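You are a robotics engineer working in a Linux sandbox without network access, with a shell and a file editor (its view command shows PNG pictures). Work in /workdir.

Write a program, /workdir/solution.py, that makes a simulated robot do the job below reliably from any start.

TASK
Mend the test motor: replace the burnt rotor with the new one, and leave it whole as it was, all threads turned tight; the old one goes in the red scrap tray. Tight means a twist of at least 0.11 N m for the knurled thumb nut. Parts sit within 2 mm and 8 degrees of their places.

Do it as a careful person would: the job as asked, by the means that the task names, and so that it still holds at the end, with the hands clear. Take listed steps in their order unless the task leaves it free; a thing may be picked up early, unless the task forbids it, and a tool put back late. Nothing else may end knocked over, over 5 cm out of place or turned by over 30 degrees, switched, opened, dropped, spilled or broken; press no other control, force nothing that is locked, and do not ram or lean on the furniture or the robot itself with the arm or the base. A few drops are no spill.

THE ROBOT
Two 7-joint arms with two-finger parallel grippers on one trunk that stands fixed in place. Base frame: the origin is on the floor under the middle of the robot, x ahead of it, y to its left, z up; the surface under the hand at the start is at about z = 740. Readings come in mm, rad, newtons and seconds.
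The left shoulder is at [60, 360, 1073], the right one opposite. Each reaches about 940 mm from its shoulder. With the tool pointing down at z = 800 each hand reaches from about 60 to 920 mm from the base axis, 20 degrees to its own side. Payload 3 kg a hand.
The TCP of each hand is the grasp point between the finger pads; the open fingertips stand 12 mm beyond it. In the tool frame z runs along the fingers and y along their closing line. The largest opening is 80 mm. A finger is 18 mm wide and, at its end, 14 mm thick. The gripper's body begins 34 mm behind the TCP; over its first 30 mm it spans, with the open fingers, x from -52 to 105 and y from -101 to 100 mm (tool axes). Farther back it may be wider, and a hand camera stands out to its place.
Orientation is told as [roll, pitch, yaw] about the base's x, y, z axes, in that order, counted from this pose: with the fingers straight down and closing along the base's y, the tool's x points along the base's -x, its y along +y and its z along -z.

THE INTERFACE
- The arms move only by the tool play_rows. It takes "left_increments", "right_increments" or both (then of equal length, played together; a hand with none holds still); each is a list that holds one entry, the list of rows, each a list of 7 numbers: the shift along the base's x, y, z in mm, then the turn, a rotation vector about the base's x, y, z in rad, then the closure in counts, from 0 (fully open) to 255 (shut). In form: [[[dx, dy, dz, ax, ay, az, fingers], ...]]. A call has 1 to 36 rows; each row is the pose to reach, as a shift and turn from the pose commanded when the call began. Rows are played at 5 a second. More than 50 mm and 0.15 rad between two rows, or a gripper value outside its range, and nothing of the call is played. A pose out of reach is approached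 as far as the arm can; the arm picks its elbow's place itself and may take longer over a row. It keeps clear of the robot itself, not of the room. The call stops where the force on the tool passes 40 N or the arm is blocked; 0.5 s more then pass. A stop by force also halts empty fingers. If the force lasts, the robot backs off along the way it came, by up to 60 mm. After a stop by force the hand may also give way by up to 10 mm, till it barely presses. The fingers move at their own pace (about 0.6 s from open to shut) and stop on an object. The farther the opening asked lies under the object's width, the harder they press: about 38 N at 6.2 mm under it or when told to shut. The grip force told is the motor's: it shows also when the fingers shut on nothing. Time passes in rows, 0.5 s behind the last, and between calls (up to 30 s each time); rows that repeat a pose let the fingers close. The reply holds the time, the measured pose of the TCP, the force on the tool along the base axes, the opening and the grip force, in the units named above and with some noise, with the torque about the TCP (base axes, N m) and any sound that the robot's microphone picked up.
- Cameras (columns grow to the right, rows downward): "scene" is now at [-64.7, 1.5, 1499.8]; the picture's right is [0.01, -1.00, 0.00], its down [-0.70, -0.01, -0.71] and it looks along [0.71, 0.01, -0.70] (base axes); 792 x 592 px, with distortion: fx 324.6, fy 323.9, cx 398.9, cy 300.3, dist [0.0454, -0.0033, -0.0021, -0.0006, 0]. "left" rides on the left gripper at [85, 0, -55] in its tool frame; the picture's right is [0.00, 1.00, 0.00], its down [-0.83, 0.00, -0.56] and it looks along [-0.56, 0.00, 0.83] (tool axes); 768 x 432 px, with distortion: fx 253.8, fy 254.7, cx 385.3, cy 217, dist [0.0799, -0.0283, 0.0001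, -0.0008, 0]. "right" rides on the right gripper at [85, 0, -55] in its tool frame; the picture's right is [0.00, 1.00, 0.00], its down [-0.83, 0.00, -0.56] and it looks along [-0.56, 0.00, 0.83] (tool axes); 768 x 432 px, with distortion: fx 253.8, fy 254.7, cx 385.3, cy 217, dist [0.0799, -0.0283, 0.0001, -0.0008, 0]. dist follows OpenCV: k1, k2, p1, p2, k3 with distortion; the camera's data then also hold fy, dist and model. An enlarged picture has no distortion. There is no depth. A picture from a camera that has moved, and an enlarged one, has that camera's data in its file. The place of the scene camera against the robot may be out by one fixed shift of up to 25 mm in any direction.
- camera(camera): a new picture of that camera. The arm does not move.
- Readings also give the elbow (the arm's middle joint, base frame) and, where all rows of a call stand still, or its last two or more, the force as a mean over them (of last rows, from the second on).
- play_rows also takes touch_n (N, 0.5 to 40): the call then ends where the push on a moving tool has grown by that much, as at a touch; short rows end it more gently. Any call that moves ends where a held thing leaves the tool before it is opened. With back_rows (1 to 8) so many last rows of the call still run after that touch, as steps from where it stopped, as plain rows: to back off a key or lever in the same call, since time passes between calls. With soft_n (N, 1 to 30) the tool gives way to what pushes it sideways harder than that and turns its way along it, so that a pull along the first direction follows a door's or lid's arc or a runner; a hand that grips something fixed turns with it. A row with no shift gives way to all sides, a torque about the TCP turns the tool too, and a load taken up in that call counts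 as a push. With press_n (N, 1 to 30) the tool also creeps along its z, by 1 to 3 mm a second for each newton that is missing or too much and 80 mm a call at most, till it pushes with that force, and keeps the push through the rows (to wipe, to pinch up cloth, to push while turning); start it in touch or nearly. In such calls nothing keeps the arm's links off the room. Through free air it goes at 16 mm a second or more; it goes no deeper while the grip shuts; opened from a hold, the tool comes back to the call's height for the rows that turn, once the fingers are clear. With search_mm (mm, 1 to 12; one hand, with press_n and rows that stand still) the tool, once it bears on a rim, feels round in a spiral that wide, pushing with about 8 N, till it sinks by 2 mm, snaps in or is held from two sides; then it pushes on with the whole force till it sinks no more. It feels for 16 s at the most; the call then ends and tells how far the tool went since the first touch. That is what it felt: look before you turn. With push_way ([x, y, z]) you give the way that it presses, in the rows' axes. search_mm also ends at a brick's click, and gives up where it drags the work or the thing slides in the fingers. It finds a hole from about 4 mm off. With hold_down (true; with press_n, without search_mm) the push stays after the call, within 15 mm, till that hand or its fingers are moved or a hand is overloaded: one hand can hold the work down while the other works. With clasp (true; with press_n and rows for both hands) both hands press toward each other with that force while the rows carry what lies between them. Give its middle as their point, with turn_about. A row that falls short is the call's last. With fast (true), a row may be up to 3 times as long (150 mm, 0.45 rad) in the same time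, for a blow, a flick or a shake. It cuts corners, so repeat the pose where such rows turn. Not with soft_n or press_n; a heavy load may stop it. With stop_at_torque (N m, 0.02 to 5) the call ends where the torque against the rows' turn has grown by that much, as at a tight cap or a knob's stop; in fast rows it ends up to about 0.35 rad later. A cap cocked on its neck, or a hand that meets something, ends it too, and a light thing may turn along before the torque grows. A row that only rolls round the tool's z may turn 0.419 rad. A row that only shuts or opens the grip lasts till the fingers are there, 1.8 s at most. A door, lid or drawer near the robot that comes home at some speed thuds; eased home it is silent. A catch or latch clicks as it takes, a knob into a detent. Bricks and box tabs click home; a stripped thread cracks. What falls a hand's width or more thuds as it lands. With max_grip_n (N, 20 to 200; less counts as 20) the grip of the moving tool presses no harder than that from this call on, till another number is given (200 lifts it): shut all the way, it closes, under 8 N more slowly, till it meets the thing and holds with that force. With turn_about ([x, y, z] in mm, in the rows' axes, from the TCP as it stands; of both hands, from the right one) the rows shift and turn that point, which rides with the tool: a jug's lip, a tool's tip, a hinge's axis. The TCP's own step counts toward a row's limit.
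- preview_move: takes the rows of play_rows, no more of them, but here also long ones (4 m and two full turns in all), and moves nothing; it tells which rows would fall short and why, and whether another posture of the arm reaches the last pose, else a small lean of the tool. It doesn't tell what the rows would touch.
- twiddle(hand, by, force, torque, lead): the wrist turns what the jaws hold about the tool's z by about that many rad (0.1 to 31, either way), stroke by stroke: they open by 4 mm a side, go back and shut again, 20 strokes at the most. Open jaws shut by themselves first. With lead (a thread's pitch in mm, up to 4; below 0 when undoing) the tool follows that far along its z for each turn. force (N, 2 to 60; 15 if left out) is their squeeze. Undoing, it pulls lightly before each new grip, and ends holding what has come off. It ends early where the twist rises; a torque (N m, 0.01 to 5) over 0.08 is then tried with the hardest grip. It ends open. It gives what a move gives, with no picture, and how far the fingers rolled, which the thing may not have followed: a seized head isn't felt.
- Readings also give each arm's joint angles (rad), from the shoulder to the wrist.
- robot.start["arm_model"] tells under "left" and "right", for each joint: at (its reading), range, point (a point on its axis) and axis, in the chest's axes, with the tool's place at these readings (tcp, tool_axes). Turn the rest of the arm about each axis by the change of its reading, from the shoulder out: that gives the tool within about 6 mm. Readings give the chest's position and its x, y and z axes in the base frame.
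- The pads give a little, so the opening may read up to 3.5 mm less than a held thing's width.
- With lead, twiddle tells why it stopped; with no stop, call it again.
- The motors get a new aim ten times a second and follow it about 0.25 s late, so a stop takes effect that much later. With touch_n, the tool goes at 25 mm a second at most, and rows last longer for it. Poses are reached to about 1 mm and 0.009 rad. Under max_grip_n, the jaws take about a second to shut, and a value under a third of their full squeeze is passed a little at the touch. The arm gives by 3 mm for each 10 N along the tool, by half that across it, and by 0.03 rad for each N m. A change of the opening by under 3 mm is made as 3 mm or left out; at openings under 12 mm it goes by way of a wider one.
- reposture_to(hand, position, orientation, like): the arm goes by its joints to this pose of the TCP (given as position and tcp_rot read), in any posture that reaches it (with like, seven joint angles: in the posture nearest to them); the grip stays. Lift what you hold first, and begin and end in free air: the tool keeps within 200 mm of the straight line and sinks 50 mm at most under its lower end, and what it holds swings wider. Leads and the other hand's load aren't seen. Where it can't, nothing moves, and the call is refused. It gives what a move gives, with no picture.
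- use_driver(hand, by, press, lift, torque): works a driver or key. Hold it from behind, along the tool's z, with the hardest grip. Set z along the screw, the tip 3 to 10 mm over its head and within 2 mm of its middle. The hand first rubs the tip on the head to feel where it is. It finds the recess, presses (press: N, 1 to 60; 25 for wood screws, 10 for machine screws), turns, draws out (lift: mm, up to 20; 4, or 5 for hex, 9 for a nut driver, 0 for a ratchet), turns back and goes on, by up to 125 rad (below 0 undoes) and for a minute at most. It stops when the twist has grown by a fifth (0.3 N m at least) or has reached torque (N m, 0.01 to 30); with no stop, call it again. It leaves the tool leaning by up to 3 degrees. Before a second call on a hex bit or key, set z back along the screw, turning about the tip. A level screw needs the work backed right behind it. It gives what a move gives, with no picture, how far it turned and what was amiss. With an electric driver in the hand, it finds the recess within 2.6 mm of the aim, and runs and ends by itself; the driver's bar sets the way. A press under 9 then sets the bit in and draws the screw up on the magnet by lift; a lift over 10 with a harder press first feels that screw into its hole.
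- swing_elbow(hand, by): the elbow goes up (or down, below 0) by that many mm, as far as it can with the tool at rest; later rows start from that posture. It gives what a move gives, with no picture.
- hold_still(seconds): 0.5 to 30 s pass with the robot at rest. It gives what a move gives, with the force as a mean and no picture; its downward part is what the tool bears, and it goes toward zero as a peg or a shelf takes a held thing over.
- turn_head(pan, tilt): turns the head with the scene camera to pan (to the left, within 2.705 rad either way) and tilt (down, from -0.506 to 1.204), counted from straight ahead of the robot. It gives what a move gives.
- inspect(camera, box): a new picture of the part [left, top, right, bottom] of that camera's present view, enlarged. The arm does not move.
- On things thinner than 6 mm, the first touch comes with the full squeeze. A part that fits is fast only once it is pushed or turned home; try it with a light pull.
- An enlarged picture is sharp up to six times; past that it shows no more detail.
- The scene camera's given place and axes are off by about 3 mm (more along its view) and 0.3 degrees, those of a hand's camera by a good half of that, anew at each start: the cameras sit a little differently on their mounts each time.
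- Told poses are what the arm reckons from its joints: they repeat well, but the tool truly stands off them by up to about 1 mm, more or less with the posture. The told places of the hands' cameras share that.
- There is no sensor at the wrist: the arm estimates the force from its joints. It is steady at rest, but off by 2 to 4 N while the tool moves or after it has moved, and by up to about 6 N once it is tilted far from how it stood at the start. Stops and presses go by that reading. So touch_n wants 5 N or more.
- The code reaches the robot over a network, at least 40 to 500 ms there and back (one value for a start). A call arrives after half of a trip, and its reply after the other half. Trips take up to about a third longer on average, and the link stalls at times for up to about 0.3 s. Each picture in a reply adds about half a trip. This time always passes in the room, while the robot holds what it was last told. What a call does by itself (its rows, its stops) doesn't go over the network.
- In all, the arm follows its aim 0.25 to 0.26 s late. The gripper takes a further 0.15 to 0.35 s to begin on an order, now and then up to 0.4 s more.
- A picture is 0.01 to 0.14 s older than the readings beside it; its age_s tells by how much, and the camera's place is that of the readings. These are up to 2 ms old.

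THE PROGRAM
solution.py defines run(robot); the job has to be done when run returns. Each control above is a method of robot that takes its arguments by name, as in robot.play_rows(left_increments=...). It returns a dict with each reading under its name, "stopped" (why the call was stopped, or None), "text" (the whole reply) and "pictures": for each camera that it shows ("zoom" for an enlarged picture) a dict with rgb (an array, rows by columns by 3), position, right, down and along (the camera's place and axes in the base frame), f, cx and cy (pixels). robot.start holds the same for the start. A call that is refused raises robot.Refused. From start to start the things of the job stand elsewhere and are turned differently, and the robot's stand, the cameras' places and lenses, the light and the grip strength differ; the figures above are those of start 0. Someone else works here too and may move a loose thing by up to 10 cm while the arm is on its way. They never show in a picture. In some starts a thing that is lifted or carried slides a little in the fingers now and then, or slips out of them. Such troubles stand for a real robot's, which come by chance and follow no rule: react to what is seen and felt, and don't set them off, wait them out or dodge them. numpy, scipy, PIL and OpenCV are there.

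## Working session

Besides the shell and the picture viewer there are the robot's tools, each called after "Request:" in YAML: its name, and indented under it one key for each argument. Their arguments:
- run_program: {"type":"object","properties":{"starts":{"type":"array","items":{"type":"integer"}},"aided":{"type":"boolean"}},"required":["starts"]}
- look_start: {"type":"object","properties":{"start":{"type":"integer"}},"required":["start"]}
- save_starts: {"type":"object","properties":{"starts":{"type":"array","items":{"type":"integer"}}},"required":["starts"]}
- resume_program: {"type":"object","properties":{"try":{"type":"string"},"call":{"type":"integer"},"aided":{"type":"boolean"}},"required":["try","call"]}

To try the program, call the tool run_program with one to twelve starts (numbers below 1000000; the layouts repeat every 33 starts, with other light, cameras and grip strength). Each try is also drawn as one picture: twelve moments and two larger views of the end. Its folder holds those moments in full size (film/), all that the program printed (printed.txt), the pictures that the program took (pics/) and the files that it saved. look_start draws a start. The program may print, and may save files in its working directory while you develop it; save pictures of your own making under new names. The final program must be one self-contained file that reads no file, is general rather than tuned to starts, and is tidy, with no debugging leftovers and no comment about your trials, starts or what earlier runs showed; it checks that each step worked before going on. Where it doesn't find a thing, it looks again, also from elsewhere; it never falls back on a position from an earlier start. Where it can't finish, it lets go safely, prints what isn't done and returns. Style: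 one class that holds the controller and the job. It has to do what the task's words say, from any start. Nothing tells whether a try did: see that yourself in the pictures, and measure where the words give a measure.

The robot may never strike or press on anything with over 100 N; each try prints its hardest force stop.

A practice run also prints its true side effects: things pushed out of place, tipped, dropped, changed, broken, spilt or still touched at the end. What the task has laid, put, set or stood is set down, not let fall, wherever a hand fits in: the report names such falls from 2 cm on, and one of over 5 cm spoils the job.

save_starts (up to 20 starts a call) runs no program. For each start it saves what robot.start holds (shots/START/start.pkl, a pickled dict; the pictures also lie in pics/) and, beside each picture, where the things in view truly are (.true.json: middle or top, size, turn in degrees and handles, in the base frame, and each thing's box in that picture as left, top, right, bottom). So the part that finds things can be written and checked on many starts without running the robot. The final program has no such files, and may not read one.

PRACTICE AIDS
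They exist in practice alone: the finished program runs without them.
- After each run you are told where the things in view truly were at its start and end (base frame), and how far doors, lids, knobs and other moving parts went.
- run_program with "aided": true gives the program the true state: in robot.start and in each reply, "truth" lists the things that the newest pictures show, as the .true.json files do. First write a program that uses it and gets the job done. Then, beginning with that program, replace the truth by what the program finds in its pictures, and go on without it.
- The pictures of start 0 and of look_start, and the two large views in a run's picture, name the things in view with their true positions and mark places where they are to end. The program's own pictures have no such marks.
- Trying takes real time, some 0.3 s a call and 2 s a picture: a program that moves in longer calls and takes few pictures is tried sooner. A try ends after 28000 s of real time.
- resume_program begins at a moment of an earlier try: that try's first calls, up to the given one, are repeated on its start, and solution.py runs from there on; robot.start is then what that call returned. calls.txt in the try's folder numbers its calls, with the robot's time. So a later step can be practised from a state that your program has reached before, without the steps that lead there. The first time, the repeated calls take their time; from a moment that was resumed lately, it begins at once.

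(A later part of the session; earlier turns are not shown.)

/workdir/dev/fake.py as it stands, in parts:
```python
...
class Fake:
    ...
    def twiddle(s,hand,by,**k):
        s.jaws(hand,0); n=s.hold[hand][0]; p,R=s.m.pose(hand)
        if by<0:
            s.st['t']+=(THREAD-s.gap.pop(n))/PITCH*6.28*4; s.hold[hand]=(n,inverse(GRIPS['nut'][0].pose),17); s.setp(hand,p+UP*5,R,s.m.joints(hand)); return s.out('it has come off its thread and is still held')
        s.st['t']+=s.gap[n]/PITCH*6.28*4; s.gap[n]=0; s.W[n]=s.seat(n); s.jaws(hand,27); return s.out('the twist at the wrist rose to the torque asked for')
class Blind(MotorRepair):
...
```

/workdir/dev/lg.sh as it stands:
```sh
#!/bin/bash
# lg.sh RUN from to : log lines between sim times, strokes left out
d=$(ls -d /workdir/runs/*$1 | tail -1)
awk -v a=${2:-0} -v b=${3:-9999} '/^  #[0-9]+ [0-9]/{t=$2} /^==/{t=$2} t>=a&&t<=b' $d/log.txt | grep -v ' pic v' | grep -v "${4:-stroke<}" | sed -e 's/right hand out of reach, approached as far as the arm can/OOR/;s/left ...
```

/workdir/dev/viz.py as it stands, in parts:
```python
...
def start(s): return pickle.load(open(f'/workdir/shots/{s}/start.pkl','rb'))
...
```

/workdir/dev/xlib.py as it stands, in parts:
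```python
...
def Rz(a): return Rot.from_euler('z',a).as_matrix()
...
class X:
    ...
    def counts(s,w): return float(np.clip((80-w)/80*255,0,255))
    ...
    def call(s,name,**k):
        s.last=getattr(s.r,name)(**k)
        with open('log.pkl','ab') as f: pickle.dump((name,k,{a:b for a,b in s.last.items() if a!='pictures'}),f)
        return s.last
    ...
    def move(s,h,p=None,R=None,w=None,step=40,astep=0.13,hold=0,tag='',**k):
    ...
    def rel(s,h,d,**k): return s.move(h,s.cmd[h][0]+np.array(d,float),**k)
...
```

```bash
cd /workdir/dev; for s in 0 1 3 4 6 7; do echo $s; grep "twiddle<screw" ../runs/019_start$s/log.txt | sed -e 's/, /,/g;s/twiddle<screw_on//;s/the twist at the wrist rose to the//' | cut -c1-210; done; W=220 ./lg.sh 019_start6 425 575 zzz | cut -c1-220 | head -60
```

```text
0
  #191 450.7  r twiddle [718.7,-87.8,860.5] [0.002,0.0,-0.255] F [0.4,1.0,1.3] w 27.9 0.1 q2 -0.297 q6 0.501 ['fingers rolled: 7.627','strokes: 4','stopped:  torque asked for']
  #228 561.9  r twiddle [720.4,-154.2,860.1] [0.005,-0.005,0.908] F [0.6,1.1,0.9] w 28.1 0.1 q2 -0.037 q6 -0.63 ['fingers rolled: 6.37','strokes: 4','stopped:  torque asked for']
1
  #185 509.4  l twiddle [769.5,12.0,860.2] [-0.005,-0.002,-2.482] F [-1.0,-0.2,-1.5] w 27.8 0.0 q2 0.332 q6 -1.916 ['fingers rolled: 7.54','strokes: 4','stopped:  torque asked for']
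  #223 639.0  r twiddle [770.8,-54.0,861.6] [0.001,-0.004,0.464] F [-1.1,-1.6,-3.4] w 27.6 0.1 q2 -0.113 q6 -0.103 ['fingers rolled: 6.999','strokes: 4','stopped:  torque asked for']
3
  #183 520.2  l twiddle [719.5,62.8,859.1] [0.002,0.017,-2.676] F [-0.3,0.7,0.8] w 27.9 0.1 q2 0.457 q6 -2.019 ['fingers rolled: 17.174','strokes: 7','stopped:  torque asked for']
  #193 578.0  l twiddle [721.7,62.8,861.2] [0.0,-0.002,-0.81] F [-0.1,0.5,-0.3] w 27.3 0.1 q2 0.093 q6 -0.344 ['fingers rolled: 6.37','strokes: 5','stopped:  torque asked for']
  #224 709.3  l twiddle [719.7,-2.3,859.9] [-0.012,0.002,-0.982] F [-1.3,1.7,0.8] w 27.9 0.0 q2 0.145 q6 -0.424 ['fingers rolled: 17.994','strokes: 7']
  #225 736.9  l twiddle [719.8,-2.0,859.9] [-0.007,-0.004,-1.831] F [-1.3,1.2,0.7] w 27.9 0.1 q2 0.288 q6 -1.208 ['fingers rolled: 3.578','strokes: 4','stopped:  torque asked for']
4
  #189 543.3  r twiddle [720.1,12.4,860.9] [0.003,-0.01,1.464] F [-0.5,1.8,-0.2] w 27.7 0.1 q2 0.204 q6 -0.871 ['fingers rolled: 17.994','strokes: 8']
  #190 605.6  r twiddle [720.0,12.1,861.0] [0.009,-0.005,1.169] F [-0.2,0.9,-0.6] w 27.5 0.1 q2 0.096 q6 -0.623 ['fingers rolled: 7.103','strokes: 8','stopped:  torque asked for']
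  #227 761.6  r twiddle [719.7,-53.3,861.6] [-0.002,0.0,2.876] F [-2.1,1.1,-1.2] w 27.5 0.0 q2 0.428 q6 -2.243 ['fingers rolled: 13.299','strokes: 8','stopped:  torque asked for']
6
  #210 537.6  l twiddle [769.6,65.5,861.3] [-0.006,-0.001,1.822] F [1.6,0.2,-0.1] w 16.5 26.9 q2 1.527 q6 -3.639 ['fingers rolled: 9.599','strokes: 8','stopped: the arm has no room for the strokes']
7
  #183 447.3  l twiddle [719.5,113.2,860.0] [0.002,-0.007,-2.342] F [-1.4,-0.3,0.4] w 27.8 0.1 q2 0.445 q6 -1.773 ['fingers rolled: 7.261','strokes: 4','stopped:  torque asked for']
  #218 571.7  l twiddle [719.3,46.8,859.9] [-0.014,0.009,-1.616] F [-0.6,-1.0,-0.5] w 27.0 0.1 q2 0.26 q6 -1.051 ['fingers rolled: 13.369','strokes: 6','stopped:  torque asked for']
 #185 427.4 travel<screw_on l 19 [769.5,61.2,881.1] [-0.002,0.007,1.414] F [-0.2,1.1,2.1] w 16.8 37.8 -0.117 1.763 
 #186 428.2 line_up<screw_on l 1 [770.7,61.2,881.0] [-0.002,0.007,1.414] F [0.5,1.1,-0.1] w 16.8 37.9 -0.117 1.763 
 fit127 see_load left nut q 0.80 at [769.5 61.2 870.8] z [0. 0.02 1. ] moved [-0. 0.1 -1.8] [-0.01 0. -0. ] ERR [-1.5 -1.8 1.8] tilt 1
 fit128 see_motor motor q 0.86 at [768.1 29.6 740.2] z [-0. 0. 1.] moved [-1.8 1.5 0.2] [-0. -0. 0.] ERR [-1.9 -0.4 0.2] tilt 0
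 #188 429.4 line_up<screw_on l 1 [768.5,62.2,871.3] [0.0,-0.002,1.414] F [0.1,2.0,-0.2] w 16.8 38.3 -0.12 1.765 
 fit129 see_load left nut q 0.71 at [767.3 62.8 860.5] z [0. 0. 1.] moved [ 0. 0.2 -0.1] [0. 0. 0.] ERR [-0.7 -1.2 1.5] tilt 0
 fit130 see_motor motor q 0.79 at [768.3 29.8 740.4] z [-0. -0. 1.] moved [0.2 0.3 0.4] [ 0. -0. 0.] ERR [-1.7 -0.2 0.4] tilt 0
 #190 430.6 line_up<screw_on l 1 [768.2,62.2,870.9] [0.0,-0.002,1.414] F [-0.3,2.1,-0.1] w 16.8 37.6 -0.119 1.765 
 #191 433.3 press<screw_on l 10 [768.9,61.9,864.8] [0.0,-0.002,1.414] F [-0.9,0.5,4.5] w 16.8 38.4 -0.119 1.765 
 #192 438.0 stroke<screw_on l 14 [769.2,62.0,864.1] [-0.005,0.004,2.501] F [2.6,1.5,4.1] w 16.8 38.3 0.66 -3.128 
 #193 442.3 stroke<screw_on l 14 [768.5,62.4,861.7] [0.0,0.0,1.419] F [1.2,0.4,-1.1] w 26.7 0.0 -0.175 1.745 
 #194 443.1 jaws<release l 1 [768.5,62.5,861.9] [0.0,0.0,1.416] F [0.8,0.4,-1.1] w 26.7 0.0 -0.175 1.742 
 #195 444.6 release<screw_on l 4 [768.4,62.4,911.4] [0.0,0.0,1.416] F [0.3,1.3,-0.8] w 26.7 0.0 -0.182 1.747 
 #196 445.5 travel<straddle l 1 [768.4,62.5,905.4] [0.0,0.0,1.416] F [0.1,-0.3,-0.5] w 26.7 0.0 -0.18 1.745 
 fit131 see_motor motor q 0.83 at [768.6 29.8 739.9] z [-0. -0. 1.] moved [ 0.3 -0. -0.1] [ 0. -0. 0.01] ERR [-1.4 -0.2 -0.1] tilt 0
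 fit132 look left nut q 0.84 at [768.8 62.6 852.8] z [ 0. -0. 1.] moved [ 0.6 -0.2 0.1] [0. 0. 0.] ERR [-1.2 -0.4 0.8] tilt 0
 #198 447.0 straddle<screw_on l 1 [768.4,62.9,875.9] [0.002,0.0,1.416] F [1.2,1.1,-2.5] w 26.7 0.1 -0.176 1.744 
 #199 448.6 feel<straddle l 5 [768.5,63.0,861.0] [0.0,0.0,1.416] F [0.9,0.0,0.2] w 26.7 0.0 -0.173 1.742 
 #200 452.6 stroke<screw_on l 14 [768.2,62.8,860.8] [-0.007,0.004,2.498] F [1.8,1.3,-1.2] w 16.8 38.2 0.66 -3.126 
 #201 456.2 stroke<screw_on l 14 [767.7,62.7,861.7] [0.0,-0.004,1.429] F [0.7,1.3,-0.5] w 26.7 0.0 -0.18 1.756 
 #202 460.1 stroke<screw_on l 14 [768.1,63.0,860.5] [-0.009,0.005,2.499] F [1.6,2.9,0.2] w 16.8 37.9 0.658 -3.124 
 #203 463.9 stroke<screw_on l 14 [767.7,63.1,860.7] [0.0,0.002,1.428] F [-0.4,0.8,-0.3] w 26.7 0.1 -0.18 1.751 
 #204 467.8 stroke<screw_on l 14 [769.0,63.1,860.6] [0.0,0.002,2.494] F [2.4,0.9,0.4] w 16.8 38.0 0.654 -3.138 
 #205 471.6 stroke<screw_on l 14 [767.9,63.4,861.0] [-0.004,0.003,1.431] F [-1.7,0.7,-1.7] w 26.7 0.0 -0.157 1.761 
 #206 475.4 stroke<screw_on l 14 [769.0,63.0,860.7] [-0.002,0.005,2.501] F [2.2,1.8,0.0] w 16.8 38.3 0.642 -3.133 
 #207 479.3 stroke<screw_on l 14 [768.7,63.1,861.1] [-0.002,-0.002,1.424] F [1.2,1.8,-1.3] w 26.7 0.1 -0.168 1.754 
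 #208 483.4 stroke<screw_on l 14 [768.2,62.7,860.6] [-0.005,0.005,2.497] F [3.0,0.5,-0.9] w 16.8 38.3 0.67 -3.122 
 #209 487.2 stroke<screw_on l 14 [768.0,62.9,860.9] [-0.002,0.0,1.426] F [0.0,0.8,-0.6] w 26.7 0.1 -0.171 1.754 
 #210 537.6 twiddle<screw_on l twiddle [769.6,65.5,861.3] [-0.006,-0.001,1.822] F [1.6,0.2,-0.1] w 16.5 26.9 1.527 -3.639 ['fingers rolled: 9.599','strokes: 8','stopped: the arm has no room for the strokes']
 #211 538.7 jaws<release l 1 [769.6,65.6,861.2] [-0.006,-0.001,1.822] F [1.3,0.2,-0.1] w 26.7 0.0 1.527 -3.639 
 #212 540.1 release<screw_on l 4 [769.1,65.7,911.4] [-0.007,0.0,1.822] F [0.6,0.8,0.1] w 26.7 0.1 1.571 -3.643 
 fit133 see_motor motor q 0.77 at [768.2 30.4 740. ] z [-0. 0. 1.] moved [-0.4 0.6 0. ] [-0. -0. -0.01] ERR [-1.8 0.4 0. ] tilt 0
 fit134 look left nut q 0.85 at [768.9 63.4 847.6] z [ 0. -0. 1.] moved [ 0.8 0.1 -1. ] [0. 0. 0.] ERR [-1.1 0.4 -0.4] tilt 0
!! TROUBLE the left nut is not tight on the bridge
== 540.1 screw_on left nut cpu 36
 #214 541.6 travel<straddle l swing_elbow [769.2,65.7,911.2] [-0.007,-0.002,1.822] F [0.4,1.5,-0.4] w 26.7 0.1 1.569 -3.644 ['OOR: row 1']
 #215 546.6 travel<straddle l 21 [658.4,310.7,1021.3] [0.005,0.0,-1.529] F [0.7,1.8,-1.2] w 26.7 0.0 1.738 -0.74 
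 #216 549.5 travel<straddle l 11 [599.8,439.5,1080.6] [0.002,-0.005,0.003] F [-0.1,1.8,1.2] w 26.7 0.0 1.843 0.572 
 #217 551.6 travel<straddle l swing_elbow [599.9,440.3,1080.2] [0.002,-0.001,-0.002] F [-0.3,-0.3,-0.4] w 26.7 0.1 1.689 -0.054 ['OOR: row 1']
 #218 552.5 travel<straddle l 1 [599.9,440.1,1080.2] [0.002,-0.001,-0.002] F [-0.2,0.1,0.1] w 26.7 0.0 1.689 -0.052 
!! TROUBLE the left arm finds no clear way
== 552.5 screw_on left nut cpu 36
 #219 553.6 travel<straddle l swing_elbow [599.9,440.1,1080.2] [0.002,-0.001,-0.002] F [-0.2,0.1,0.1] w 26.7 0.0 1.689 -0.052 ['OOR: row 1']
 #220 554.6 travel<straddle l 1 [599.9,440.1,1080.2] [0.002,-0.001,-0.002] F [-0.2,0.1,0.1] w 26.7 0.0 1.689 -0.052 
 #221 555.5 travel<straddle l swing_elbow [599.9,440.1,1080.2] [0.002,-0.001,-0.002] F [-0.2,0.1,0.1] w 26.7 0.0 1.689 -0.052 ['OOR: row 1']
 #222 556.5 travel<straddle l 1 [599.9,440.1,1080.2] [0.002,-0.001,-0.002] F [-0.3,0.1,0.1] w 26.7 0.0 1.689 -0.052 
!! TROUBLE the left arm finds no clear way
== 556.5 screw_on left nut cpu 37
 #223 557.6 travel<straddle l swing_elbow [599.9,440.1,1080.2] [0.002,-0.001,-0.002] F [-0.2,0.1,0.1] w 26.7 0.2 1.689 -0.052 ['OOR: row 1']
 #224 558.5 travel<straddle l 1 [599.9,440.1,1080.2] [0.002,-0.001,-0.002] F [-0.3,0.1,0.1] w 26.7 0.0 1.689 -0.052 
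 #225 559.5 travel<straddle l swing_elbow [599.9,440.1,1080.2] [0.002,-0.001,-0.002] F [-0.3,0.1,0.0] w 26.7 0.1 1.689 -0.052 ['OOR: row 1']
 #226 560.5 travel<straddle l 1 [599.9,440.1,1080.2] [0.002,-0.001,-0.002] F [-0.3,0.1,0.0] w 26.7 0.0 1.689 -0.052 
!! TROUBLE the left arm finds no clear way
== 560.5 screw_on left nut cpu 37
 #227 561.5 travel<straddle l swing_elbow [599.9,440.1,1080.2] [0.002,-0.001,-0.002] F [-0.3,0.1,0.1] w 26.7 0.0 1.689 -0.052 ['OOR: row 1']
 #228 562.5 travel<straddle l 1 [599.9,440.1,1080.2] [0.002,-0.001,-0.002] F [-0.3,0.1,0.1] w 26.7 0.0 1.689 -0.052 
 #229 563.4 travel<straddle l swing_elbow [599.9,440.1,1080.2] [0.002,-0.001,-0.002] F [-0.3,0.1,0.1] w 26.7 0.1 1.689 -0.052 ['OOR: row 1']
 #230 564.4 travel<straddle l 1 [599.9,440.1,1080.2] [0.002,-0.001,-0.002] F [-0.3,0.1,0.0] w 26.7 0.1 1.689 -0.052 
!! TROUBLE the left arm finds no clear way
== 564.4 screw_on left nut cpu 37
```

```bash
cd /workdir/dev; for a in "019_start3 395 582" "019_start4 425 610"; do W=220 ./lg.sh $a zzz | grep -v "see_motor\|jaws<\|release<\|line_up<" | cut -c1-175 | head -32; echo; done
```

```text
 #159 397.4 travel<screw_on l 14 [722.9,64.1,881.4] [0.007,0.0,1.391] F [-0.6,1.1,0.9] w 16.8 44.6 -0.449 1.609 
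 fit87 see_load left nut q 0.87 at [723.6 63.4 871.5] z [-0. -0. 1.] moved [-0.1 -0.3 -1.1] [0. 0. 0.] ERR [ 0.6 -0.6 1.5] tilt 0
 fit89 see_load left nut q 0.84 at [723.6 64.4 860.1] z [-0. -0. 1.] moved [-0. 0.1 -0. ] [0. 0. 0.] ERR [ 0.6 -0.6 1.1] tilt 0
 #165 404.7 press<screw_on l 10 [723.8,64.7,864.9] [-0.002,-0.002,1.398] F [-1.4,1.3,3.8] w 16.8 45.6 -0.442 1.613 
 #166 409.6 stroke<screw_on l 14 [722.9,63.4,864.1] [0.005,0.007,2.475] F [-2.4,-3.0,3.6] w 16.8 45.3 0.529 -3.145 
 #167 414.1 stroke<screw_on l 14 [723.8,64.7,862.4] [0.0,0.007,1.405] F [-0.2,1.4,1.0] w 27.0 0.0 -0.382 1.639 
 #170 418.2 travel<straddle l swing_elbow [723.7,64.7,912.6] [0.0,0.005,1.395] F [0.1,0.8,1.3] w 27.0 0.0 -0.257 1.703 ['OOR: row 1']
 #171 419.2 travel<straddle l 1 [722.8,64.4,905.9] [0.002,-0.003,1.395] F [-0.4,1.4,1.2] w 27.0 0.1 -0.258 1.709 
 fit92 look left nut q 0.91 at [721.6 64.4 852.5] z [-0. -0. 1.] moved [-0.7 -0.1 -0.3] [ 0. -0. -0.] ERR [ 1.6 1.4 -0.5] tilt 0
 #173 421.1 straddle<screw_on l 1 [722.4,64.9,876.4] [0.002,-0.001,1.395] F [0.3,1.1,1.4] w 27.0 0.0 -0.25 1.703 
 #174 423.2 feel<straddle l 6 [722.1,64.2,861.0] [0.002,-0.003,1.395] F [0.6,0.7,1.5] w 27.0 0.1 -0.244 1.702 
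 #175 427.2 stroke<screw_on l 14 [721.9,64.2,860.7] [0.003,0.0,2.475] F [-1.4,-1.3,-0.4] w 17.1 44.8 0.663 -3.082 
 #176 431.3 stroke<screw_on l 14 [722.3,63.9,861.7] [-0.002,0.0,1.405] F [-0.1,1.2,0.8] w 27.0 0.1 -0.244 1.71 
 #177 435.3 stroke<screw_on l 14 [722.1,63.7,860.9] [0.007,-0.002,2.475] F [-2.0,-0.2,-0.3] w 16.8 45.1 0.665 -3.086 
 #178 439.2 stroke<screw_on l 14 [722.3,63.6,861.3] [-0.002,-0.004,1.401] F [-0.1,0.3,1.8] w 27.0 0.1 -0.243 1.709 
 #179 443.2 stroke<screw_on l 14 [722.0,63.7,860.6] [0.004,0.0,2.473] F [-3.7,-2.3,1.1] w 16.8 45.3 0.665 -3.084 
 #180 448.0 stroke<screw_on l 14 [722.2,64.8,860.9] [-0.002,0.0,1.391] F [-1.4,1.6,1.7] w 27.0 0.1 -0.239 1.696 
 #181 452.1 stroke<screw_on l 14 [722.2,64.5,860.5] [0.003,0.0,2.47] F [-0.7,-1.8,1.2] w 16.8 45.2 0.667 -3.087 
 #182 456.1 stroke<screw_on l 14 [722.2,64.6,860.8] [-0.003,-0.002,1.4] F [1.0,0.7,0.9] w 26.7 0.1 -0.241 1.707 
 #183 520.2 twiddle<screw_on l twiddle [719.5,62.8,859.1] [0.002,0.017,-2.676] F [-0.3,0.7,0.8] w 27.9 0.1 0.457 -2.019 ['fingers rolled: 17.174','strokes: 7','stopped: the tw
 fit94 look left nut q 0.76 at [721.5 65.1 850.4] z [0. 0. 1.] moved [-0.1 0.3 1.8] [-0. 0. 0.] ERR [1.5 2.1 2.4] tilt 0
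!! TROUBLE the left nut is not tight on the bridge
== 523.7 screw_on left nut cpu 32
 #187 526.0 travel<straddle l swing_elbow [718.9,61.9,909.1] [0.002,0.016,-2.676] F [-0.3,0.8,0.4] w 27.9 0.0 0.319 -2.105 ['OOR: row 1']
 #188 531.0 travel<straddle l 21 [720.3,63.1,906.5] [0.0,-0.004,0.176] F [0.3,-0.1,1.9] w 27.9 0.0 -0.152 0.538 
 #189 533.7 travel<straddle l 9 [721.8,64.8,905.0] [-0.003,0.0,1.393] F [0.7,1.0,0.2] w 27.9 0.1 -0.379 1.655 
 fit96 look left nut q 0.89 at [721.7 64.5 847. ] z [-0. -0. 1.] moved [-0.9 0. -3.2] [ 0. -0.01 -0. ] ERR [ 1.7 1.5 -1. ] tilt 0
 #191 535.6 straddle<screw_on l 1 [723.2,64.7,876.4] [-0.003,-0.002,1.389] F [-0.1,0.4,0.6] w 27.9 0.1 -0.363 1.644 
 #192 537.7 feel<straddle l 6 [723.2,64.2,860.9] [0.002,0.0,1.395] F [-1.2,1.2,1.2] w 27.9 0.0 -0.356 1.646 
 #193 578.0 twiddle<screw_on l twiddle [721.7,62.8,861.2] [0.0,-0.002,-0.81] F [-0.1,0.5,-0.3] w 27.3 0.1 0.093 -0.344 ['fingers rolled: 6.37','strokes: 5','stopped: the twist
 fit98 look left nut q 0.79 at [721. 62.7 847.3] z [-0. 0. 1.] moved [-0.8 -0.4 -1.2] [-0. -0. 0.] ERR [ 1. -0.3 -0.7] tilt 0
== 580.6 screw_on right nut cpu 33

 #173 426.1 stroke<screw_on r 14 [718.8,13.8,862.4] [0.007,-0.004,-1.297] F [-0.1,-0.1,4.8] w 17.0 48.1 -0.614 1.562 
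 #174 430.5 stroke<screw_on r 14 [718.5,13.9,859.2] [0.0,0.0,-2.374] F [-1.5,-0.3,-0.7] w 26.9 0.1 0.248 -3.288 
 #177 434.8 travel<straddle r 1 [718.5,14.0,906.0] [0.0,0.0,-2.383] F [-0.5,-0.1,-1.3] w 26.9 0.1 0.262 -3.281 
 fit129 look left nut q 0.75 at [718.7 12.6 852.2] z [0. 0. 1.] moved [ 0. 0.2 -0.6] [-0. 0. -0.] ERR [-1.3 -0.4 0.2] tilt 0
 #179 436.8 straddle<screw_on r 1 [718.4,11.8,876.5] [0.0,0.0,-2.384] F [-1.1,0.2,0.7] w 26.9 0.0 0.258 -3.278 
 #180 438.9 feel<straddle r 6 [718.6,12.0,861.6] [0.0,0.0,-2.383] F [-0.7,1.7,0.5] w 26.9 0.1 0.257 -3.276 
 #181 443.0 stroke<screw_on r 14 [719.3,12.3,860.1] [0.001,0.002,-1.298] F [-0.1,-0.7,0.6] w 17.0 48.0 -0.595 1.564 
 #182 447.5 stroke<screw_on r 14 [718.6,12.1,860.7] [0.0,-0.004,-2.377] F [-0.4,1.0,0.2] w 26.9 0.1 0.271 -3.274 
 #183 451.7 stroke<screw_on r 14 [718.9,11.9,860.3] [0.002,0.0,-1.295] F [0.9,-0.5,-0.4] w 16.8 48.2 -0.595 1.56 
 #184 455.7 stroke<screw_on r 14 [719.3,11.9,861.5] [0.0,0.005,-2.374] F [-0.2,-0.2,-0.5] w 26.9 0.1 0.26 -3.285 
 #185 459.8 stroke<screw_on r 14 [719.4,11.9,860.8] [0.002,0.0,-1.297] F [0.0,-0.6,0.2] w 16.6 48.0 -0.614 1.555 
 #186 464.1 stroke<screw_on r 14 [718.6,11.9,861.3] [0.0,0.002,-2.38] F [0.0,1.2,0.0] w 26.6 0.1 0.243 -3.283 
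 #187 468.2 stroke<screw_on r 14 [718.8,12.0,860.8] [0.003,-0.004,-1.299] F [2.0,0.6,-0.7] w 16.6 48.0 -0.618 1.557 
 #188 472.4 stroke<screw_on r 14 [718.5,12.4,861.3] [0.002,-0.003,-2.377] F [-0.6,-0.4,-1.1] w 26.6 0.0 0.244 -3.283 
 #189 543.3 twiddle<screw_on r twiddle [720.1,12.4,860.9] [0.003,-0.01,1.464] F [-0.5,1.8,-0.2] w 27.7 0.1 0.204 -0.871 ['fingers rolled: 17.994','strokes: 8']
 #190 605.6 twiddle<screw_on r twiddle [720.0,12.1,861.0] [0.009,-0.005,1.169] F [-0.2,0.9,-0.6] w 27.5 0.1 0.096 -0.623 ['fingers rolled: 7.103','strokes: 8','stopped: the tw
 fit131 look left nut q 0.82 at [719.6 13.3 847.8] z [ 0. -0. 1.] moved [ 0.1 -0.2 -0.8] [0. 0. 0.] ERR [-0.4 0.3 -0.2] tilt 0
== 608.4 screw_on right nut cpu 29
 pick right right nut cost 0.0 [0. 0. 8.5] [ 0. 0. -1.]
```

```bash
cd /workdir/dev; cat > e10.py <<'E'
def run(robot):
    x=X(robot); h='right'
    def tr(tag):
        r=robot.inspect(camera=h,box=[285,220,485,400]); l=x.last; p=np.array(l[h+'_position'])
        T=r['truth']; n=min((t for t in T if 'centre' in t and 'knurl' in t['name']),key=lambda t:np.linalg.norm(t['centre']-p)); m=[t for t in T if t['name']=='motor frame' and 'centre' in t][0]
        print(tag,'yaw %.1f'%np.degrees(l[h+'_tcp_rot'][2]),l[h+'_gripper_width'],l[h+'_gripper_force'],'F',l[h+'_wrist_force'],'T',l[h+'_wrist_torque'],'nut',n['yaw'],'mot',m['yaw'],m['tilt'],l['stopped'] or '')
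    x.show=lambda *a:None
    tr('a'); x.call('hold_still',seconds=1); tr('b'); x.move(h,w=0); x.move(h,hold=3); tr('c')
    for d,n in ((0.03,12),(0.1,4),(-0.1,4),(-0.03,22)):
        for i in range(n):
            x.move(h,R=Rz(d)@x.cmd[h][1],hold=3); tr('%+.2f'%d)
E
cat xlib.py e10.py > ../solution.py
```

```text
(no output)
```

Request:
resume_program:
  try: "019_start0"
  call: 191
  aided: true

```text
start 0: the program ran to its end; ended at 526 s after 90 calls; force stops 0; side effects: mr nut1 is still touched; picture: runs/020_start0/film.png
truly, at the start (base frame, mm): motor frame middle [720.0, -120.0, 798.0], turned 90.0 degrees; field stator middle [720.0, -120.0, 793.0], turned 90.0 degrees; new rotor middle [621.0, -62.0, 754.0], turned 28.0 degrees; bearing bridge middle [720.0, -120.0, 827.0], turned 90.0 degrees; knurled thumb nut middle [720.0, -153.0, 848.0], turned 90.0 degrees; knurled thumb nut middle [720.0, -87.0, 848.0], turned 90.0 degrees; burnt rotor middle [720.0, -120.0, 798.0], turned 90.0 degrees; red scrap tray top [720.0, 105.0, 743.0], turned 90.0 degrees; rotor holder middle [720.0, -300.0, 748.0], turned 90.0 degrees; leaflet middle [474.0, -123.0, 873.0], turned 91.0 degrees; red scrap tray middle [720.0, 105.0, 760.0], turned 90.0 degrees
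truly, at the end (base frame, mm): motor frame middle [720.0, -120.0, 798.0], turned 89.0 degrees; field stator middle [720.0, -120.0, 793.0], turned 90.0 degrees; new rotor middle [720.0, -120.0, 799.0], turned 33.0 degrees; bearing bridge middle [720.0, -120.0, 828.0], turned 89.0 degrees; knurled thumb nut middle [810.0, -268.0, 746.0], turned -64.0 degrees; knurled thumb nut middle [720.0, -87.0, 848.0], turned -134.0 degrees; burnt rotor middle [711.0, 118.0, 758.0], turned -63.0 degrees; red scrap tray top [720.0, 105.0, 743.0], turned 90.0 degrees; red scrap tray middle [720.0, 105.0, 760.0], turned 90.0 degrees; leaflet middle [474.0, -123.0, 873.0], turned 91.0 degrees; rotor holder middle [720.0, -300.0, 748.0], turned 90.0 degrees
] nut -85.0 mot 91.0 0 
+0.10 yaw 22.9 16.8 37.8 F [0.7, -2.6, 0.9] T [-0.03, 0.06, 0.03] nut -80.0 mot 90.0 0 
+0.10 yaw 29.0 16.8 37.6 F [0.2, -2.3, 1.0] T [-0.11, 0.07, 0.07] nut -74.0 mot 90.0 0 
-0.10 yaw 23.1 16.8 38.2 F [-0.2, -0.4, 0.0] T [-0.1, -0.11, 0.0] nut -80.0 mot 90.0 0 
-0.10 yaw 17.7 16.8 37.9 F [-0.4, -1.5, -0.1] T [0.06, -0.16, 0.35] nut -85.0 mot 90.0 0 
-0.10 yaw 11.9 16.8 38.4 F [1.3, -0.9, 0.8] T [0.01, -0.02, 0.39] nut -91.0 mot 90.0 0 
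-0.10 yaw 6.2 16.8 37.7 F [0.6, 0.4, 0.4] T [-0.1, -0.08, 0.18] nut -96.0 mot 89.0 0 
-0.03 yaw 4.6 16.8 37.7 F [0.3, 0.1, 0.8] T [-0.09, 0.09, 0.15] nut -98.0 mot 89.0 0 
-0.03 yaw 2.6 16.8 38.4 F [1.3, 0.5, 1.5] T [-0.1, 0.18, 0.09] nut -100.0 mot 89.0 0 
-0.03 yaw 1.1 16.8 38.0 F [0.9, 0.9, 1.5] T [-0.09, 0.07, 0.13] nut -102.0 mot 89.0 0 
-0.03 yaw -0.8 16.8 38.1 F [0.7, 0.9, 0.6] T [0.05, 0.13, 0.17] nut -103.0 mot 89.0 0 
-0.03 yaw -2.4 16.8 38.2 F [0.8, 1.7, 0.9] T [-0.01, 0.03, 0.24] nut -105.0 mot 89.0 0 
-0.03 yaw -4.0 16.8 37.7 F [1.0, 1.0, 0.5] T [0.14, 0.03, 0.17] nut -107.0 mot 89.0 0 
-0.03 yaw -6.0 16.8 37.7 F [1.1, 1.6, 0.3] T [-0.04, 0.15, 0.21] nut -109.0 mot 89.0 0 
-0.03 yaw -7.4 16.8 37.7 F [0.5, 1.1, 1.0] T [0.0, 0.07, 0.17] nut -110.0 mot 89.0 0 
-0.03 yaw -9.5 16.8 37.7 F [1.0, 0.0, 1.1] T [0.07, 0.02, 0.24] nut -112.0 mot 89.0 0 
-0.03 yaw -10.8 16.8 38.5 F [-0.2, 0.4, 0.8] T [0.0, -0.01, 0.14] nut -113.0 mot 89.0 0 
-0.03 yaw -12.9 16.8 37.1 F [0.2, 1.5, 0.0] T [-0.31, 0.07, 0.1] nut -116.0 mot 89.0 0 
-0.03 yaw -14.2 16.8 38.3 F [0.0, 1.4, 0.1] T [-0.12, -0.08, 0.06] nut -117.0 mot 89.0 0 
-0.03 yaw -16.2 16.8 37.5 F [0.9, 0.7, 0.2] T [-0.09, 0.01, 0.11] nut -119.0 mot 89.0 0 
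-0.03 yaw -17.8 16.8 38.4 F [0.8, 1.0, 0.4] T [-0.28, -0.11, 0.16] nut -120.0 mot 89.0 0 
-0.03 yaw -19.5 16.8 38.1 F [1.7, 1.0, 0.0] T [-0.19, -0.08, 0.2] nut -122.0 mot 89.0 0 
-0.03 yaw -21.4 16.8 37.7 F [0.9, 0.9, 0.2] T [-0.16, -0.02, 0.3] nut -124.0 mot 89.0 0 
-0.03 yaw -23.0 16.8 37.7 F [0.2, 3.3, 0.1] T [-0.17, -0.11, 0.29] nut -126.0 mot 89.0 0 
-0.03 yaw -24.7 16.8 37.7 F [0.4, 1.1, 0.1] T [-0.12, -0.04, 0.29] nut -127.0 mot 89.0 0 
-0.03 yaw -26.3 16.8 38.0 F [1.4, 1.8, 0.2] T [-0.21, -0.05, 0.18] nut -129.0 mot 89.0 0 
-0.03 yaw -28.0 16.8 37.9 F [1.0, 0.8, 0.5] T [-0.28, -0.14, 0.31] nut -131.0 mot 89.0 0 
-0.03 yaw -29.7 16.8 38.6 F [1.3, 3.0, -0.2] T [-0.16, -0.03, 0.35] nut -132.0 mot 89.0 0 
-0.03 yaw -31.4 16.8 37.9 F [1.3, 1.5, -0.1] T [-0.06, -0.02, 0.41] nut -134.0 mot 89.0 0
```

```bash
cd /workdir/runs; cat $(ls -d 02*_start0 | tail -1)/printed.txt | sed 's/, /,/g'
```

```text
a yaw -14.6 27.9 0.0 F [0.4,1.0,1.3] T [-0.24,0.05,0.17] nut -115.0 mot 89.0 0 the twist at the wrist rose to the torque asked for
b yaw -14.6 27.9 0.1 F [0.4,0.9,1.3] T [-0.21,0.05,0.17] nut -115.0 mot 89.0 0 
c yaw -14.6 16.8 37.6 F [0.6,0.8,1.4] T [-0.23,0.05,0.19] nut -115.0 mot 89.0 0 
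+0.03 yaw -13.1 16.8 38.4 F [0.1,1.5,1.6] T [-0.24,0.06,0.13] nut -114.0 mot 90.0 0 
+0.03 yaw -11.5 16.8 38.2 F [0.3,1.5,0.7] T [-0.25,0.01,-0.03] nut -112.0 mot 90.0 0 
+0.03 yaw -9.7 16.8 38.2 F [0.6,1.3,0.6] T [-0.1,-0.05,0.05] nut -111.0 mot 90.0 0 
+0.03 yaw -8.0 16.8 37.7 F [0.1,0.7,0.1] T [-0.14,-0.02,0.09] nut -110.0 mot 90.0 0 
+0.03 yaw -6.4 16.8 38.3 F [0.7,0.3,0.5] T [-0.19,0.02,0.12] nut -108.0 mot 91.0 0 
+0.03 yaw -4.5 16.8 38.2 F [0.1,0.4,0.6] T [-0.22,0.1,0.1] nut -106.0 mot 91.0 0 
+0.03 yaw -2.9 16.8 38.1 F [-0.4,0.9,0.4] T [-0.23,-0.09,0.05] nut -105.0 mot 91.0 0 
+0.03 yaw -1.0 16.8 38.0 F [0.0,0.4,0.8] T [-0.05,-0.05,-0.08] nut -103.0 mot 91.0 0 
+0.03 yaw 0.6 16.8 38.1 F [0.1,0.8,0.6] T [-0.13,-0.05,0.08] nut -101.0 mot 91.0 0 
+0.03 yaw 2.4 16.8 38.5 F [0.1,-0.3,1.0] T [-0.15,-0.13,0.22] nut -100.0 mot 91.0 0 
+0.03 yaw 4.0 16.8 38.0 F [-0.1,0.6,0.3] T [-0.33,-0.15,0.15] nut -98.0 mot 91.0 0 
+0.03 yaw 5.7 16.8 38.0 F [0.8,-0.1,0.3] T [-0.07,-0.06,0.18] nut -97.0 mot 91.0 0 
+0.10 yaw 11.5 16.8 38.5 F [0.7,-0.4,0.3] T [0.0,0.09,0.18] nut -91.0 mot 91.0 0 
+0.10 yaw 17.3 16.8 37.6 F [0.7,-0.3,0.8] T [0.12,-0.15,0.24] nut -85.0 mot 91.0 0 
+0.10 yaw 22.9 16.8 37.8 F [0.7,-2.6,0.9] T [-0.03,0.06,0.03] nut -80.0 mot 90.0 0 
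+0.10 yaw 29.0 16.8 37.6 F [0.2,-2.3,1.0] T [-0.11,0.07,0.07] nut -74.0 mot 90.0 0 
-0.10 yaw 23.1 16.8 38.2 F [-0.2,-0.4,0.0] T [-0.1,-0.11,0.0] nut -80.0 mot 90.0 0 
-0.10 yaw 17.7 16.8 37.9 F [-0.4,-1.5,-0.1] T [0.06,-0.16,0.35] nut -85.0 mot 90.0 0 
-0.10 yaw 11.9 16.8 38.4 F [1.3,-0.9,0.8] T [0.01,-0.02,0.39] nut -91.0 mot 90.0 0 
-0.10 yaw 6.2 16.8 37.7 F [0.6,0.4,0.4] T [-0.1,-0.08,0.18] nut -96.0 mot 89.0 0 
-0.03 yaw 4.6 16.8 37.7 F [0.3,0.1,0.8] T [-0.09,0.09,0.15] nut -98.0 mot 89.0 0 
-0.03 yaw 2.6 16.8 38.4 F [1.3,0.5,1.5] T [-0.1,0.18,0.09] nut -100.0 mot 89.0 0 
-0.03 yaw 1.1 16.8 38.0 F [0.9,0.9,1.5] T [-0.09,0.07,0.13] nut -102.0 mot 89.0 0 
-0.03 yaw -0.8 16.8 38.1 F [0.7,0.9,0.6] T [0.05,0.13,0.17] nut -103.0 mot 89.0 0 
-0.03 yaw -2.4 16.8 38.2 F [0.8,1.7,0.9] T [-0.01,0.03,0.24] nut -105.0 mot 89.0 0 
-0.03 yaw -4.0 16.8 37.7 F [1.0,1.0,0.5] T [0.14,0.03,0.17] nut -107.0 mot 89.0 0 
-0.03 yaw -6.0 16.8 37.7 F [1.1,1.6,0.3] T [-0.04,0.15,0.21] nut -109.0 mot 89.0 0 
-0.03 yaw -7.4 16.8 37.7 F [0.5,1.1,1.0] T [0.0,0.07,0.17] nut -110.0 mot 89.0 0 
-0.03 yaw -9.5 16.8 37.7 F [1.0,0.0,1.1] T [0.07,0.02,0.24] nut -112.0 mot 89.0 0 
-0.03 yaw -10.8 16.8 38.5 F [-0.2,0.4,0.8] T [0.0,-0.01,0.14] nut -113.0 mot 89.0 0 
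-0.03 yaw -12.9 16.8 37.1 F [0.2,1.5,0.0] T [-0.31,0.07,0.1] nut -116.0 mot 89.0 0 
-0.03 yaw -14.2 16.8 38.3 F [0.0,1.4,0.1] T [-0.12,-0.08,0.06] nut -117.0 mot 89.0 0 
-0.03 yaw -16.2 16.8 37.5 F [0.9,0.7,0.2] T [-0.09,0.01,0.11] nut -119.0 mot 89.0 0 
-0.03 yaw -17.8 16.8 38.4 F [0.8,1.0,0.4] T [-0.28,-0.11,0.16] nut -120.0 mot 89.0 0 
-0.03 yaw -19.5 16.8 38.1 F [1.7,1.0,0.0] T [-0.19,-0.08,0.2] nut -122.0 mot 89.0 0 
-0.03 yaw -21.4 16.8 37.7 F [0.9,0.9,0.2] T [-0.16,-0.02,0.3] nut -124.0 mot 89.0 0 
-0.03 yaw -23.0 16.8 37.7 F [0.2,3.3,0.1] T [-0.17,-0.11,0.29] nut -126.0 mot 89.0 0 
-0.03 yaw -24.7 16.8 37.7 F [0.4,1.1,0.1] T [-0.12,-0.04,0.29] nut -127.0 mot 89.0 0 
-0.03 yaw -26.3 16.8 38.0 F [1.4,1.8,0.2] T [-0.21,-0.05,0.18] nut -129.0 mot 89.0 0 
-0.03 yaw -28.0 16.8 37.9 F [1.0,0.8,0.5] T [-0.28,-0.14,0.31] nut -131.0 mot 89.0 0 
-0.03 yaw -29.7 16.8 38.6 F [1.3,3.0,-0.2] T [-0.16,-0.03,0.35] nut -132.0 mot 89.0 0 
-0.03 yaw -31.4 16.8 37.9 F [1.3,1.5,-0.1] T [-0.06,-0.02,0.41] nut -134.0 mot 89.0 0 
```

```bash
cd /workdir/dev; cat > e10.py <<'E'
def run(robot):
    x=X(robot); h='right'
    def tr(tag):
        r=robot.inspect(camera=h,box=[285,220,485,400]); l=x.last; p=np.array(l[h+'_position'])
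        T=r['truth']; n=min((t for t in T if 'centre' in t and 'knurl' in t['name']),key=lambda t:np.linalg.norm(t['centre']-p)); m=[t for t in T if t['name']=='motor frame' and 'centre' in t][0]
        ex=[x for x in l['text'].split('\n') if not x.startswith(('left_','right_','t:','chest','head','stops so')) and 'joints allow' not in x]
        print(tag,'yaw %.0f'%np.degrees(l[h+'_tcp_rot'][2]),l[h+'_gripper_width'],'T',l[h+'_wrist_torque'][2],'nut',n['yaw'],n['centre'][:2],'mot',m['yaw'],m['tilt'],ex or '')
    x.show=lambda *a:None
    x.move(h,w=0); x.move(h,hold=3); tr('c')
    for d,n in ((-0.08,28),(0.08,30)):
        for i in range(n):
            x.move(h,R=Rz(d)@x.cmd[h][1],hold=3); tr('%+.2f'%d)
    x.move(h,w=27); x.rel(h,[0,0,40]); T=[]
    for d,n in ((-0.08,20),(0.08,20)):
        for i in range(n):
            x.move(h,R=Rz(d)@x.cmd[h][1],hold=3); T.append(x.last[h+'_wrist_torque'][2])
    print(T)
E
cat xlib.py e10.py > ../solution.py
```

```text
(no output)
```

Request:
resume_program:
  try: "019_start0"
  call: 191
  aided: true

```text
start 0: the program ran to its end; ended at 610 s after 161 calls; force stops 0; side effects: none; picture: runs/021_start0/film.png
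truly, at the start (base frame, mm): motor frame middle [720.0, -120.0, 798.0], turned 90.0 degrees; field stator middle [720.0, -120.0, 793.0], turned 90.0 degrees; new rotor middle [621.0, -62.0, 754.0], turned 28.0 degrees; bearing bridge middle [720.0, -120.0, 827.0], turned 90.0 degrees; knurled thumb nut middle [720.0, -153.0, 848.0], turned 90.0 degrees; knurled thumb nut middle [720.0, -87.0, 848.0], turned 90.0 degrees; burnt rotor middle [720.0, -120.0, 798.0], turned 90.0 degrees; red scrap tray top [720.0, 105.0, 743.0], turned 90.0 degrees; rotor holder middle [720.0, -300.0, 748.0], turned 90.0 degrees; leaflet middle [474.0, -123.0, 873.0], turned 91.0 degrees; red scrap tray middle [720.0, 105.0, 760.0], turned 90.0 degrees
truly, at the end (base frame, mm): motor frame middle [720.0, -120.0, 798.0], turned 90.0 degrees; field stator middle [720.0, -119.0, 793.0], turned 91.0 degrees; new rotor middle [720.0, -120.0, 798.0], turned 33.0 degrees; bearing bridge middle [720.0, -120.0, 827.0], turned 89.0 degrees; knurled thumb nut middle [810.0, -268.0, 746.0], turned -64.0 degrees; knurled thumb nut middle [720.0, -87.0, 848.0], turned -13.0 degrees; burnt rotor middle [711.0, 118.0, 758.0], turned -63.0 degrees; red scrap tray top [720.0, 105.0, 743.0], turned 90.0 degrees; red scrap tray middle [720.0, 105.0, 760.0], turned 90.0 degrees; leaflet middle [474.0, -123.0, 873.0], turned 91.0 degrees; rotor holder middle [720.0, -300.0, 748.0], turned 90.0 degrees
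each, approached as far as the arm can: row 1 (row 1: joint 7 at its end (1 is at the shoulder); short by 0.0 mm and 0.087 rad)']
-0.08 yaw -129 16.6 T 0.07 nut -147.0 [718.0, -87.0] mot 90.0 1 ['right hand out of reach, approached as far as the arm can: row 1 (row 1: joint 7 at its end (1 is at the shoulder); short by 0.0 mm and 0.087 rad)']
+0.08 yaw -125 16.6 T 0.01 nut -143.0 [718.0, -87.0] mot 91.0 1 
+0.08 yaw -120 16.6 T 0.06 nut -139.0 [718.0, -87.0] mot 91.0 1 
+0.08 yaw -115 16.6 T -0.19 nut -135.0 [718.0, -87.0] mot 91.0 1 
+0.08 yaw -111 16.6 T -0.3 nut -133.0 [718.0, -87.0] mot 91.0 1 
+0.08 yaw -106 16.6 T -0.18 nut -128.0 [718.0, -87.0] mot 91.0 1 
+0.08 yaw -102 16.6 T -0.12 nut -124.0 [718.0, -87.0] mot 91.0 1 
+0.08 yaw -97 16.6 T 0.06 nut -119.0 [718.0, -87.0] mot 91.0 1 
+0.08 yaw -92 16.6 T -0.07 nut -115.0 [718.0, -87.0] mot 91.0 1 
+0.08 yaw -88 16.6 T -0.12 nut -110.0 [718.0, -87.0] mot 91.0 1 
+0.08 yaw -83 16.6 T -0.14 nut -106.0 [718.0, -87.0] mot 90.0 1 
+0.08 yaw -78 16.6 T -0.21 nut -101.0 [718.0, -87.0] mot 91.0 1 
+0.08 yaw -74 16.6 T -0.17 nut -96.0 [718.0, -87.0] mot 91.0 1 
+0.08 yaw -69 16.6 T -0.13 nut -92.0 [718.0, -87.0] mot 91.0 1 
+0.08 yaw -65 16.6 T -0.09 nut -87.0 [718.0, -87.0] mot 90.0 1 
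+0.08 yaw -60 16.6 T -0.03 nut -83.0 [718.0, -86.0] mot 90.0 1 
+0.08 yaw -55 16.6 T 0.0 nut -78.0 [718.0, -86.0] mot 90.0 1 
+0.08 yaw -51 16.6 T 0.22 nut -73.0 [718.0, -86.0] mot 90.0 1 
+0.08 yaw -46 16.6 T 0.07 nut -68.0 [717.0, -86.0] mot 90.0 1 
+0.08 yaw -42 16.6 T 0.0 nut -64.0 [717.0, -86.0] mot 90.0 1 
+0.08 yaw -37 16.6 T 0.01 nut -59.0 [718.0, -86.0] mot 90.0 1 
+0.08 yaw -33 16.6 T 0.11 nut -55.0 [718.0, -86.0] mot 90.0 1 
+0.08 yaw -28 16.6 T 0.18 nut -50.0 [718.0, -86.0] mot 90.0 1 
+0.08 yaw -23 16.6 T 0.17 nut -46.0 [718.0, -86.0] mot 90.0 1 
+0.08 yaw -19 16.6 T 0.04 nut -41.0 [718.0, -86.0] mot 90.0 1 
+0.08 yaw -14 16.6 T 0.11 nut -36.0 [717.0, -86.0] mot 90.0 1 
+0.08 yaw -10 16.6 T -0.01 nut -32.0 [718.0, -86.0] mot 90.0 1 
+0.08 yaw -5 16.6 T 0.06 nut -27.0 [718.0, -86.0] mot 90.0 1 
+0.08 yaw -1 16.6 T 0.14 nut -23.0 [717.0, -86.0] mot 90.0 1 
+0.08 yaw 4 16.6 T 0.19 nut -18.0 [718.0, -86.0] mot 90.0 1 
+0.08 yaw 9 16.6 T 0.16 nut -13.0 [718.0, -86.0] mot 90.0 1 
[-0.06, -0.07, -0.08, 0.0, -0.02, 0.07, -0.02, 0.15, 0.09, 0.08, 0.21, -0.05, 0.12, 0.03, 0.06, 0.28, 0.05, 0.11, 0.12, 0.05, 0.08, -0.05, 0.02, 0.03, 0.03, 0.02, 0.25, 0.13, 0.2, 0.14, 0.19, 0.33, 0.09, 0.03, 0.0, 0.07, 0.09, 0.04, 0.0, 0.32]
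```

```bash
cd /workdir/runs; cat $(ls -d 02*_start0 | tail -1)/printed.txt | sed 's/, /,/g;s/\.0\b//g' | head -36
```

```text
c yaw -15 16.8 T 0.19 nut -115 [720,-87] mot 89 0 
-0.08 yaw -19 16.8 T 0.21 nut -120 [720,-87] mot 89 0 
-0.08 yaw -23 16.8 T 0.53 nut -124 [720,-87] mot 89 0 
-0.08 yaw -28 16.6 T 0.29 nut -127 [720,-87] mot 89 0 
-0.08 yaw -32 16.8 T 0.38 nut -128 [720,-87] mot 89 0 
-0.08 yaw -37 16.8 T 0.25 nut -129 [720,-87] mot 89 0 
-0.08 yaw -42 16.8 T 0.46 nut -129 [720,-87] mot 89 0 
-0.08 yaw -47 16.6 T 0.26 nut -129 [720,-87] mot 89 0 
-0.08 yaw -51 16.6 T 0.29 nut -130 [719,-88] mot 89 1 
-0.08 yaw -56 16.4 T 0.14 nut -131 [720,-87] mot 89 0 
-0.08 yaw -60 16.6 T 0.26 nut -133 [719,-87] mot 89 1 
-0.08 yaw -65 16.6 T 0.4 nut -136 [719,-87] mot 89 1 
-0.08 yaw -69 16.6 T 0.28 nut -138 [719,-87] mot 89 1 
-0.08 yaw -74 16.8 T 0.13 nut -139 [719,-88] mot 90 1 
-0.08 yaw -78 16.8 T 0.3 nut -139 [719,-87] mot 89 1 
-0.08 yaw -83 16.8 T 0.36 nut -140 [719,-87] mot 89 1 
-0.08 yaw -88 16.6 T 0.19 nut -140 [718,-87] mot 90 1 
-0.08 yaw -92 16.6 T 0.25 nut -140 [719,-87] mot 90 1 
-0.08 yaw -97 16.4 T 0.13 nut -142 [719,-87] mot 90 1 
-0.08 yaw -101 16.6 T 0.41 nut -143 [719,-87] mot 89 1 
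-0.08 yaw -106 16.6 T 0.36 nut -145 [718,-87] mot 89 1 
-0.08 yaw -111 16.8 T 0.22 nut -146 [719,-87] mot 89 1 
-0.08 yaw -115 16.8 T 0.25 nut -147 [718,-87] mot 89 1 
-0.08 yaw -120 16.8 T 0.21 nut -147 [718,-87] mot 89 1 
-0.08 yaw -125 16.6 T -0.02 nut -148 [718,-87] mot 90 1 
-0.08 yaw -129 16.6 T 0.11 nut -147 [718,-87] mot 90 1 
-0.08 yaw -129 16.6 T 0.08 nut -147 [718,-87] mot 90 1 ['right hand out of reach,approached as far as the arm can: row 1 (row 1: joint 7 at its end (1 is at the shoulder); short by 0 mm and 0.087 rad)']
-0.08 yaw -129 16.6 T 0.08 nut -147 [718,-87] mot 90 1 ['right hand out of reach,approached as far as the arm can: row 1 (row 1: joint 7 at its end (1 is at the shoulder); short by 0 mm and 0.087 rad)']
-0.08 yaw -129 16.6 T 0.07 nut -147 [718,-87] mot 90 1 ['right hand out of reach,approached as far as the arm can: row 1 (row 1: joint 7 at its end (1 is at the shoulder); short by 0 mm and 0.087 rad)']
+0.08 yaw -125 16.6 T 0.01 nut -143 [718,-87] mot 91 1 
+0.08 yaw -120 16.6 T 0.06 nut -139 [718,-87] mot 91 1 
+0.08 yaw -115 16.6 T -0.19 nut -135 [718,-87] mot 91 1 
+0.08 yaw -111 16.6 T -0.3 nut -133 [718,-87] mot 91 1 
+0.08 yaw -106 16.6 T -0.18 nut -128 [718,-87] mot 91 1 
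+0.08 yaw -102 16.6 T -0.12 nut -124 [718,-87] mot 91 1 
+0.08 yaw -97 16.6 T 0.06 nut -119 [718,-87] mot 91 1 
```

```bash
cd /workdir/dev; cat > e10.py <<'E'
def run(robot):
    x=X(robot); h=min(('left','right'),key=lambda h:robot.start[h+'_position'][2])
    def tr():
        r=robot.inspect(camera=h,box=[285,220,485,400]); l=x.last; p=np.array(l[h+'_position'])
        T=r['truth']; n=min((t for t in T if 'centre' in t and 'knurl' in t['name']),key=lambda t:np.linalg.norm(t['centre']-p)); m=[t for t in T if t['name']=='motor frame' and 'centre' in t][0]
        return n['yaw'],n['centre'][:2],m['tilt']
    x.show=lambda *a:None
    def play(rows): return x.call('play_rows',**{h+'_increments':[[[0,0,0,0,0,float(a),g] for a,g in rows]]})[h+'_wrist_torque'][2]
    o=x.counts(27)
    for k in range(16):
        A=1.2
        T1=play([(0,255)]+[(-A*f,255) for f in (1/3,2/3,1,1,1,1)]); a=tr()
        T1b=x.call('hold_still',seconds=0.5)[h+'_wrist_torque'][2]
        T2=play([(0,o)]*3); T3=x.call('hold_still',seconds=0.5)[h+'_wrist_torque'][2]
        play([(A*f,o) for f in (1/3,2/3,1)]); print(k,T1,T1b,T2,T3,'d %.2f'%(T1-T2),a,tr()[0],x.last['t'])
E
cat xlib.py e10.py > ../solution.py
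```

```text
(no output)
```

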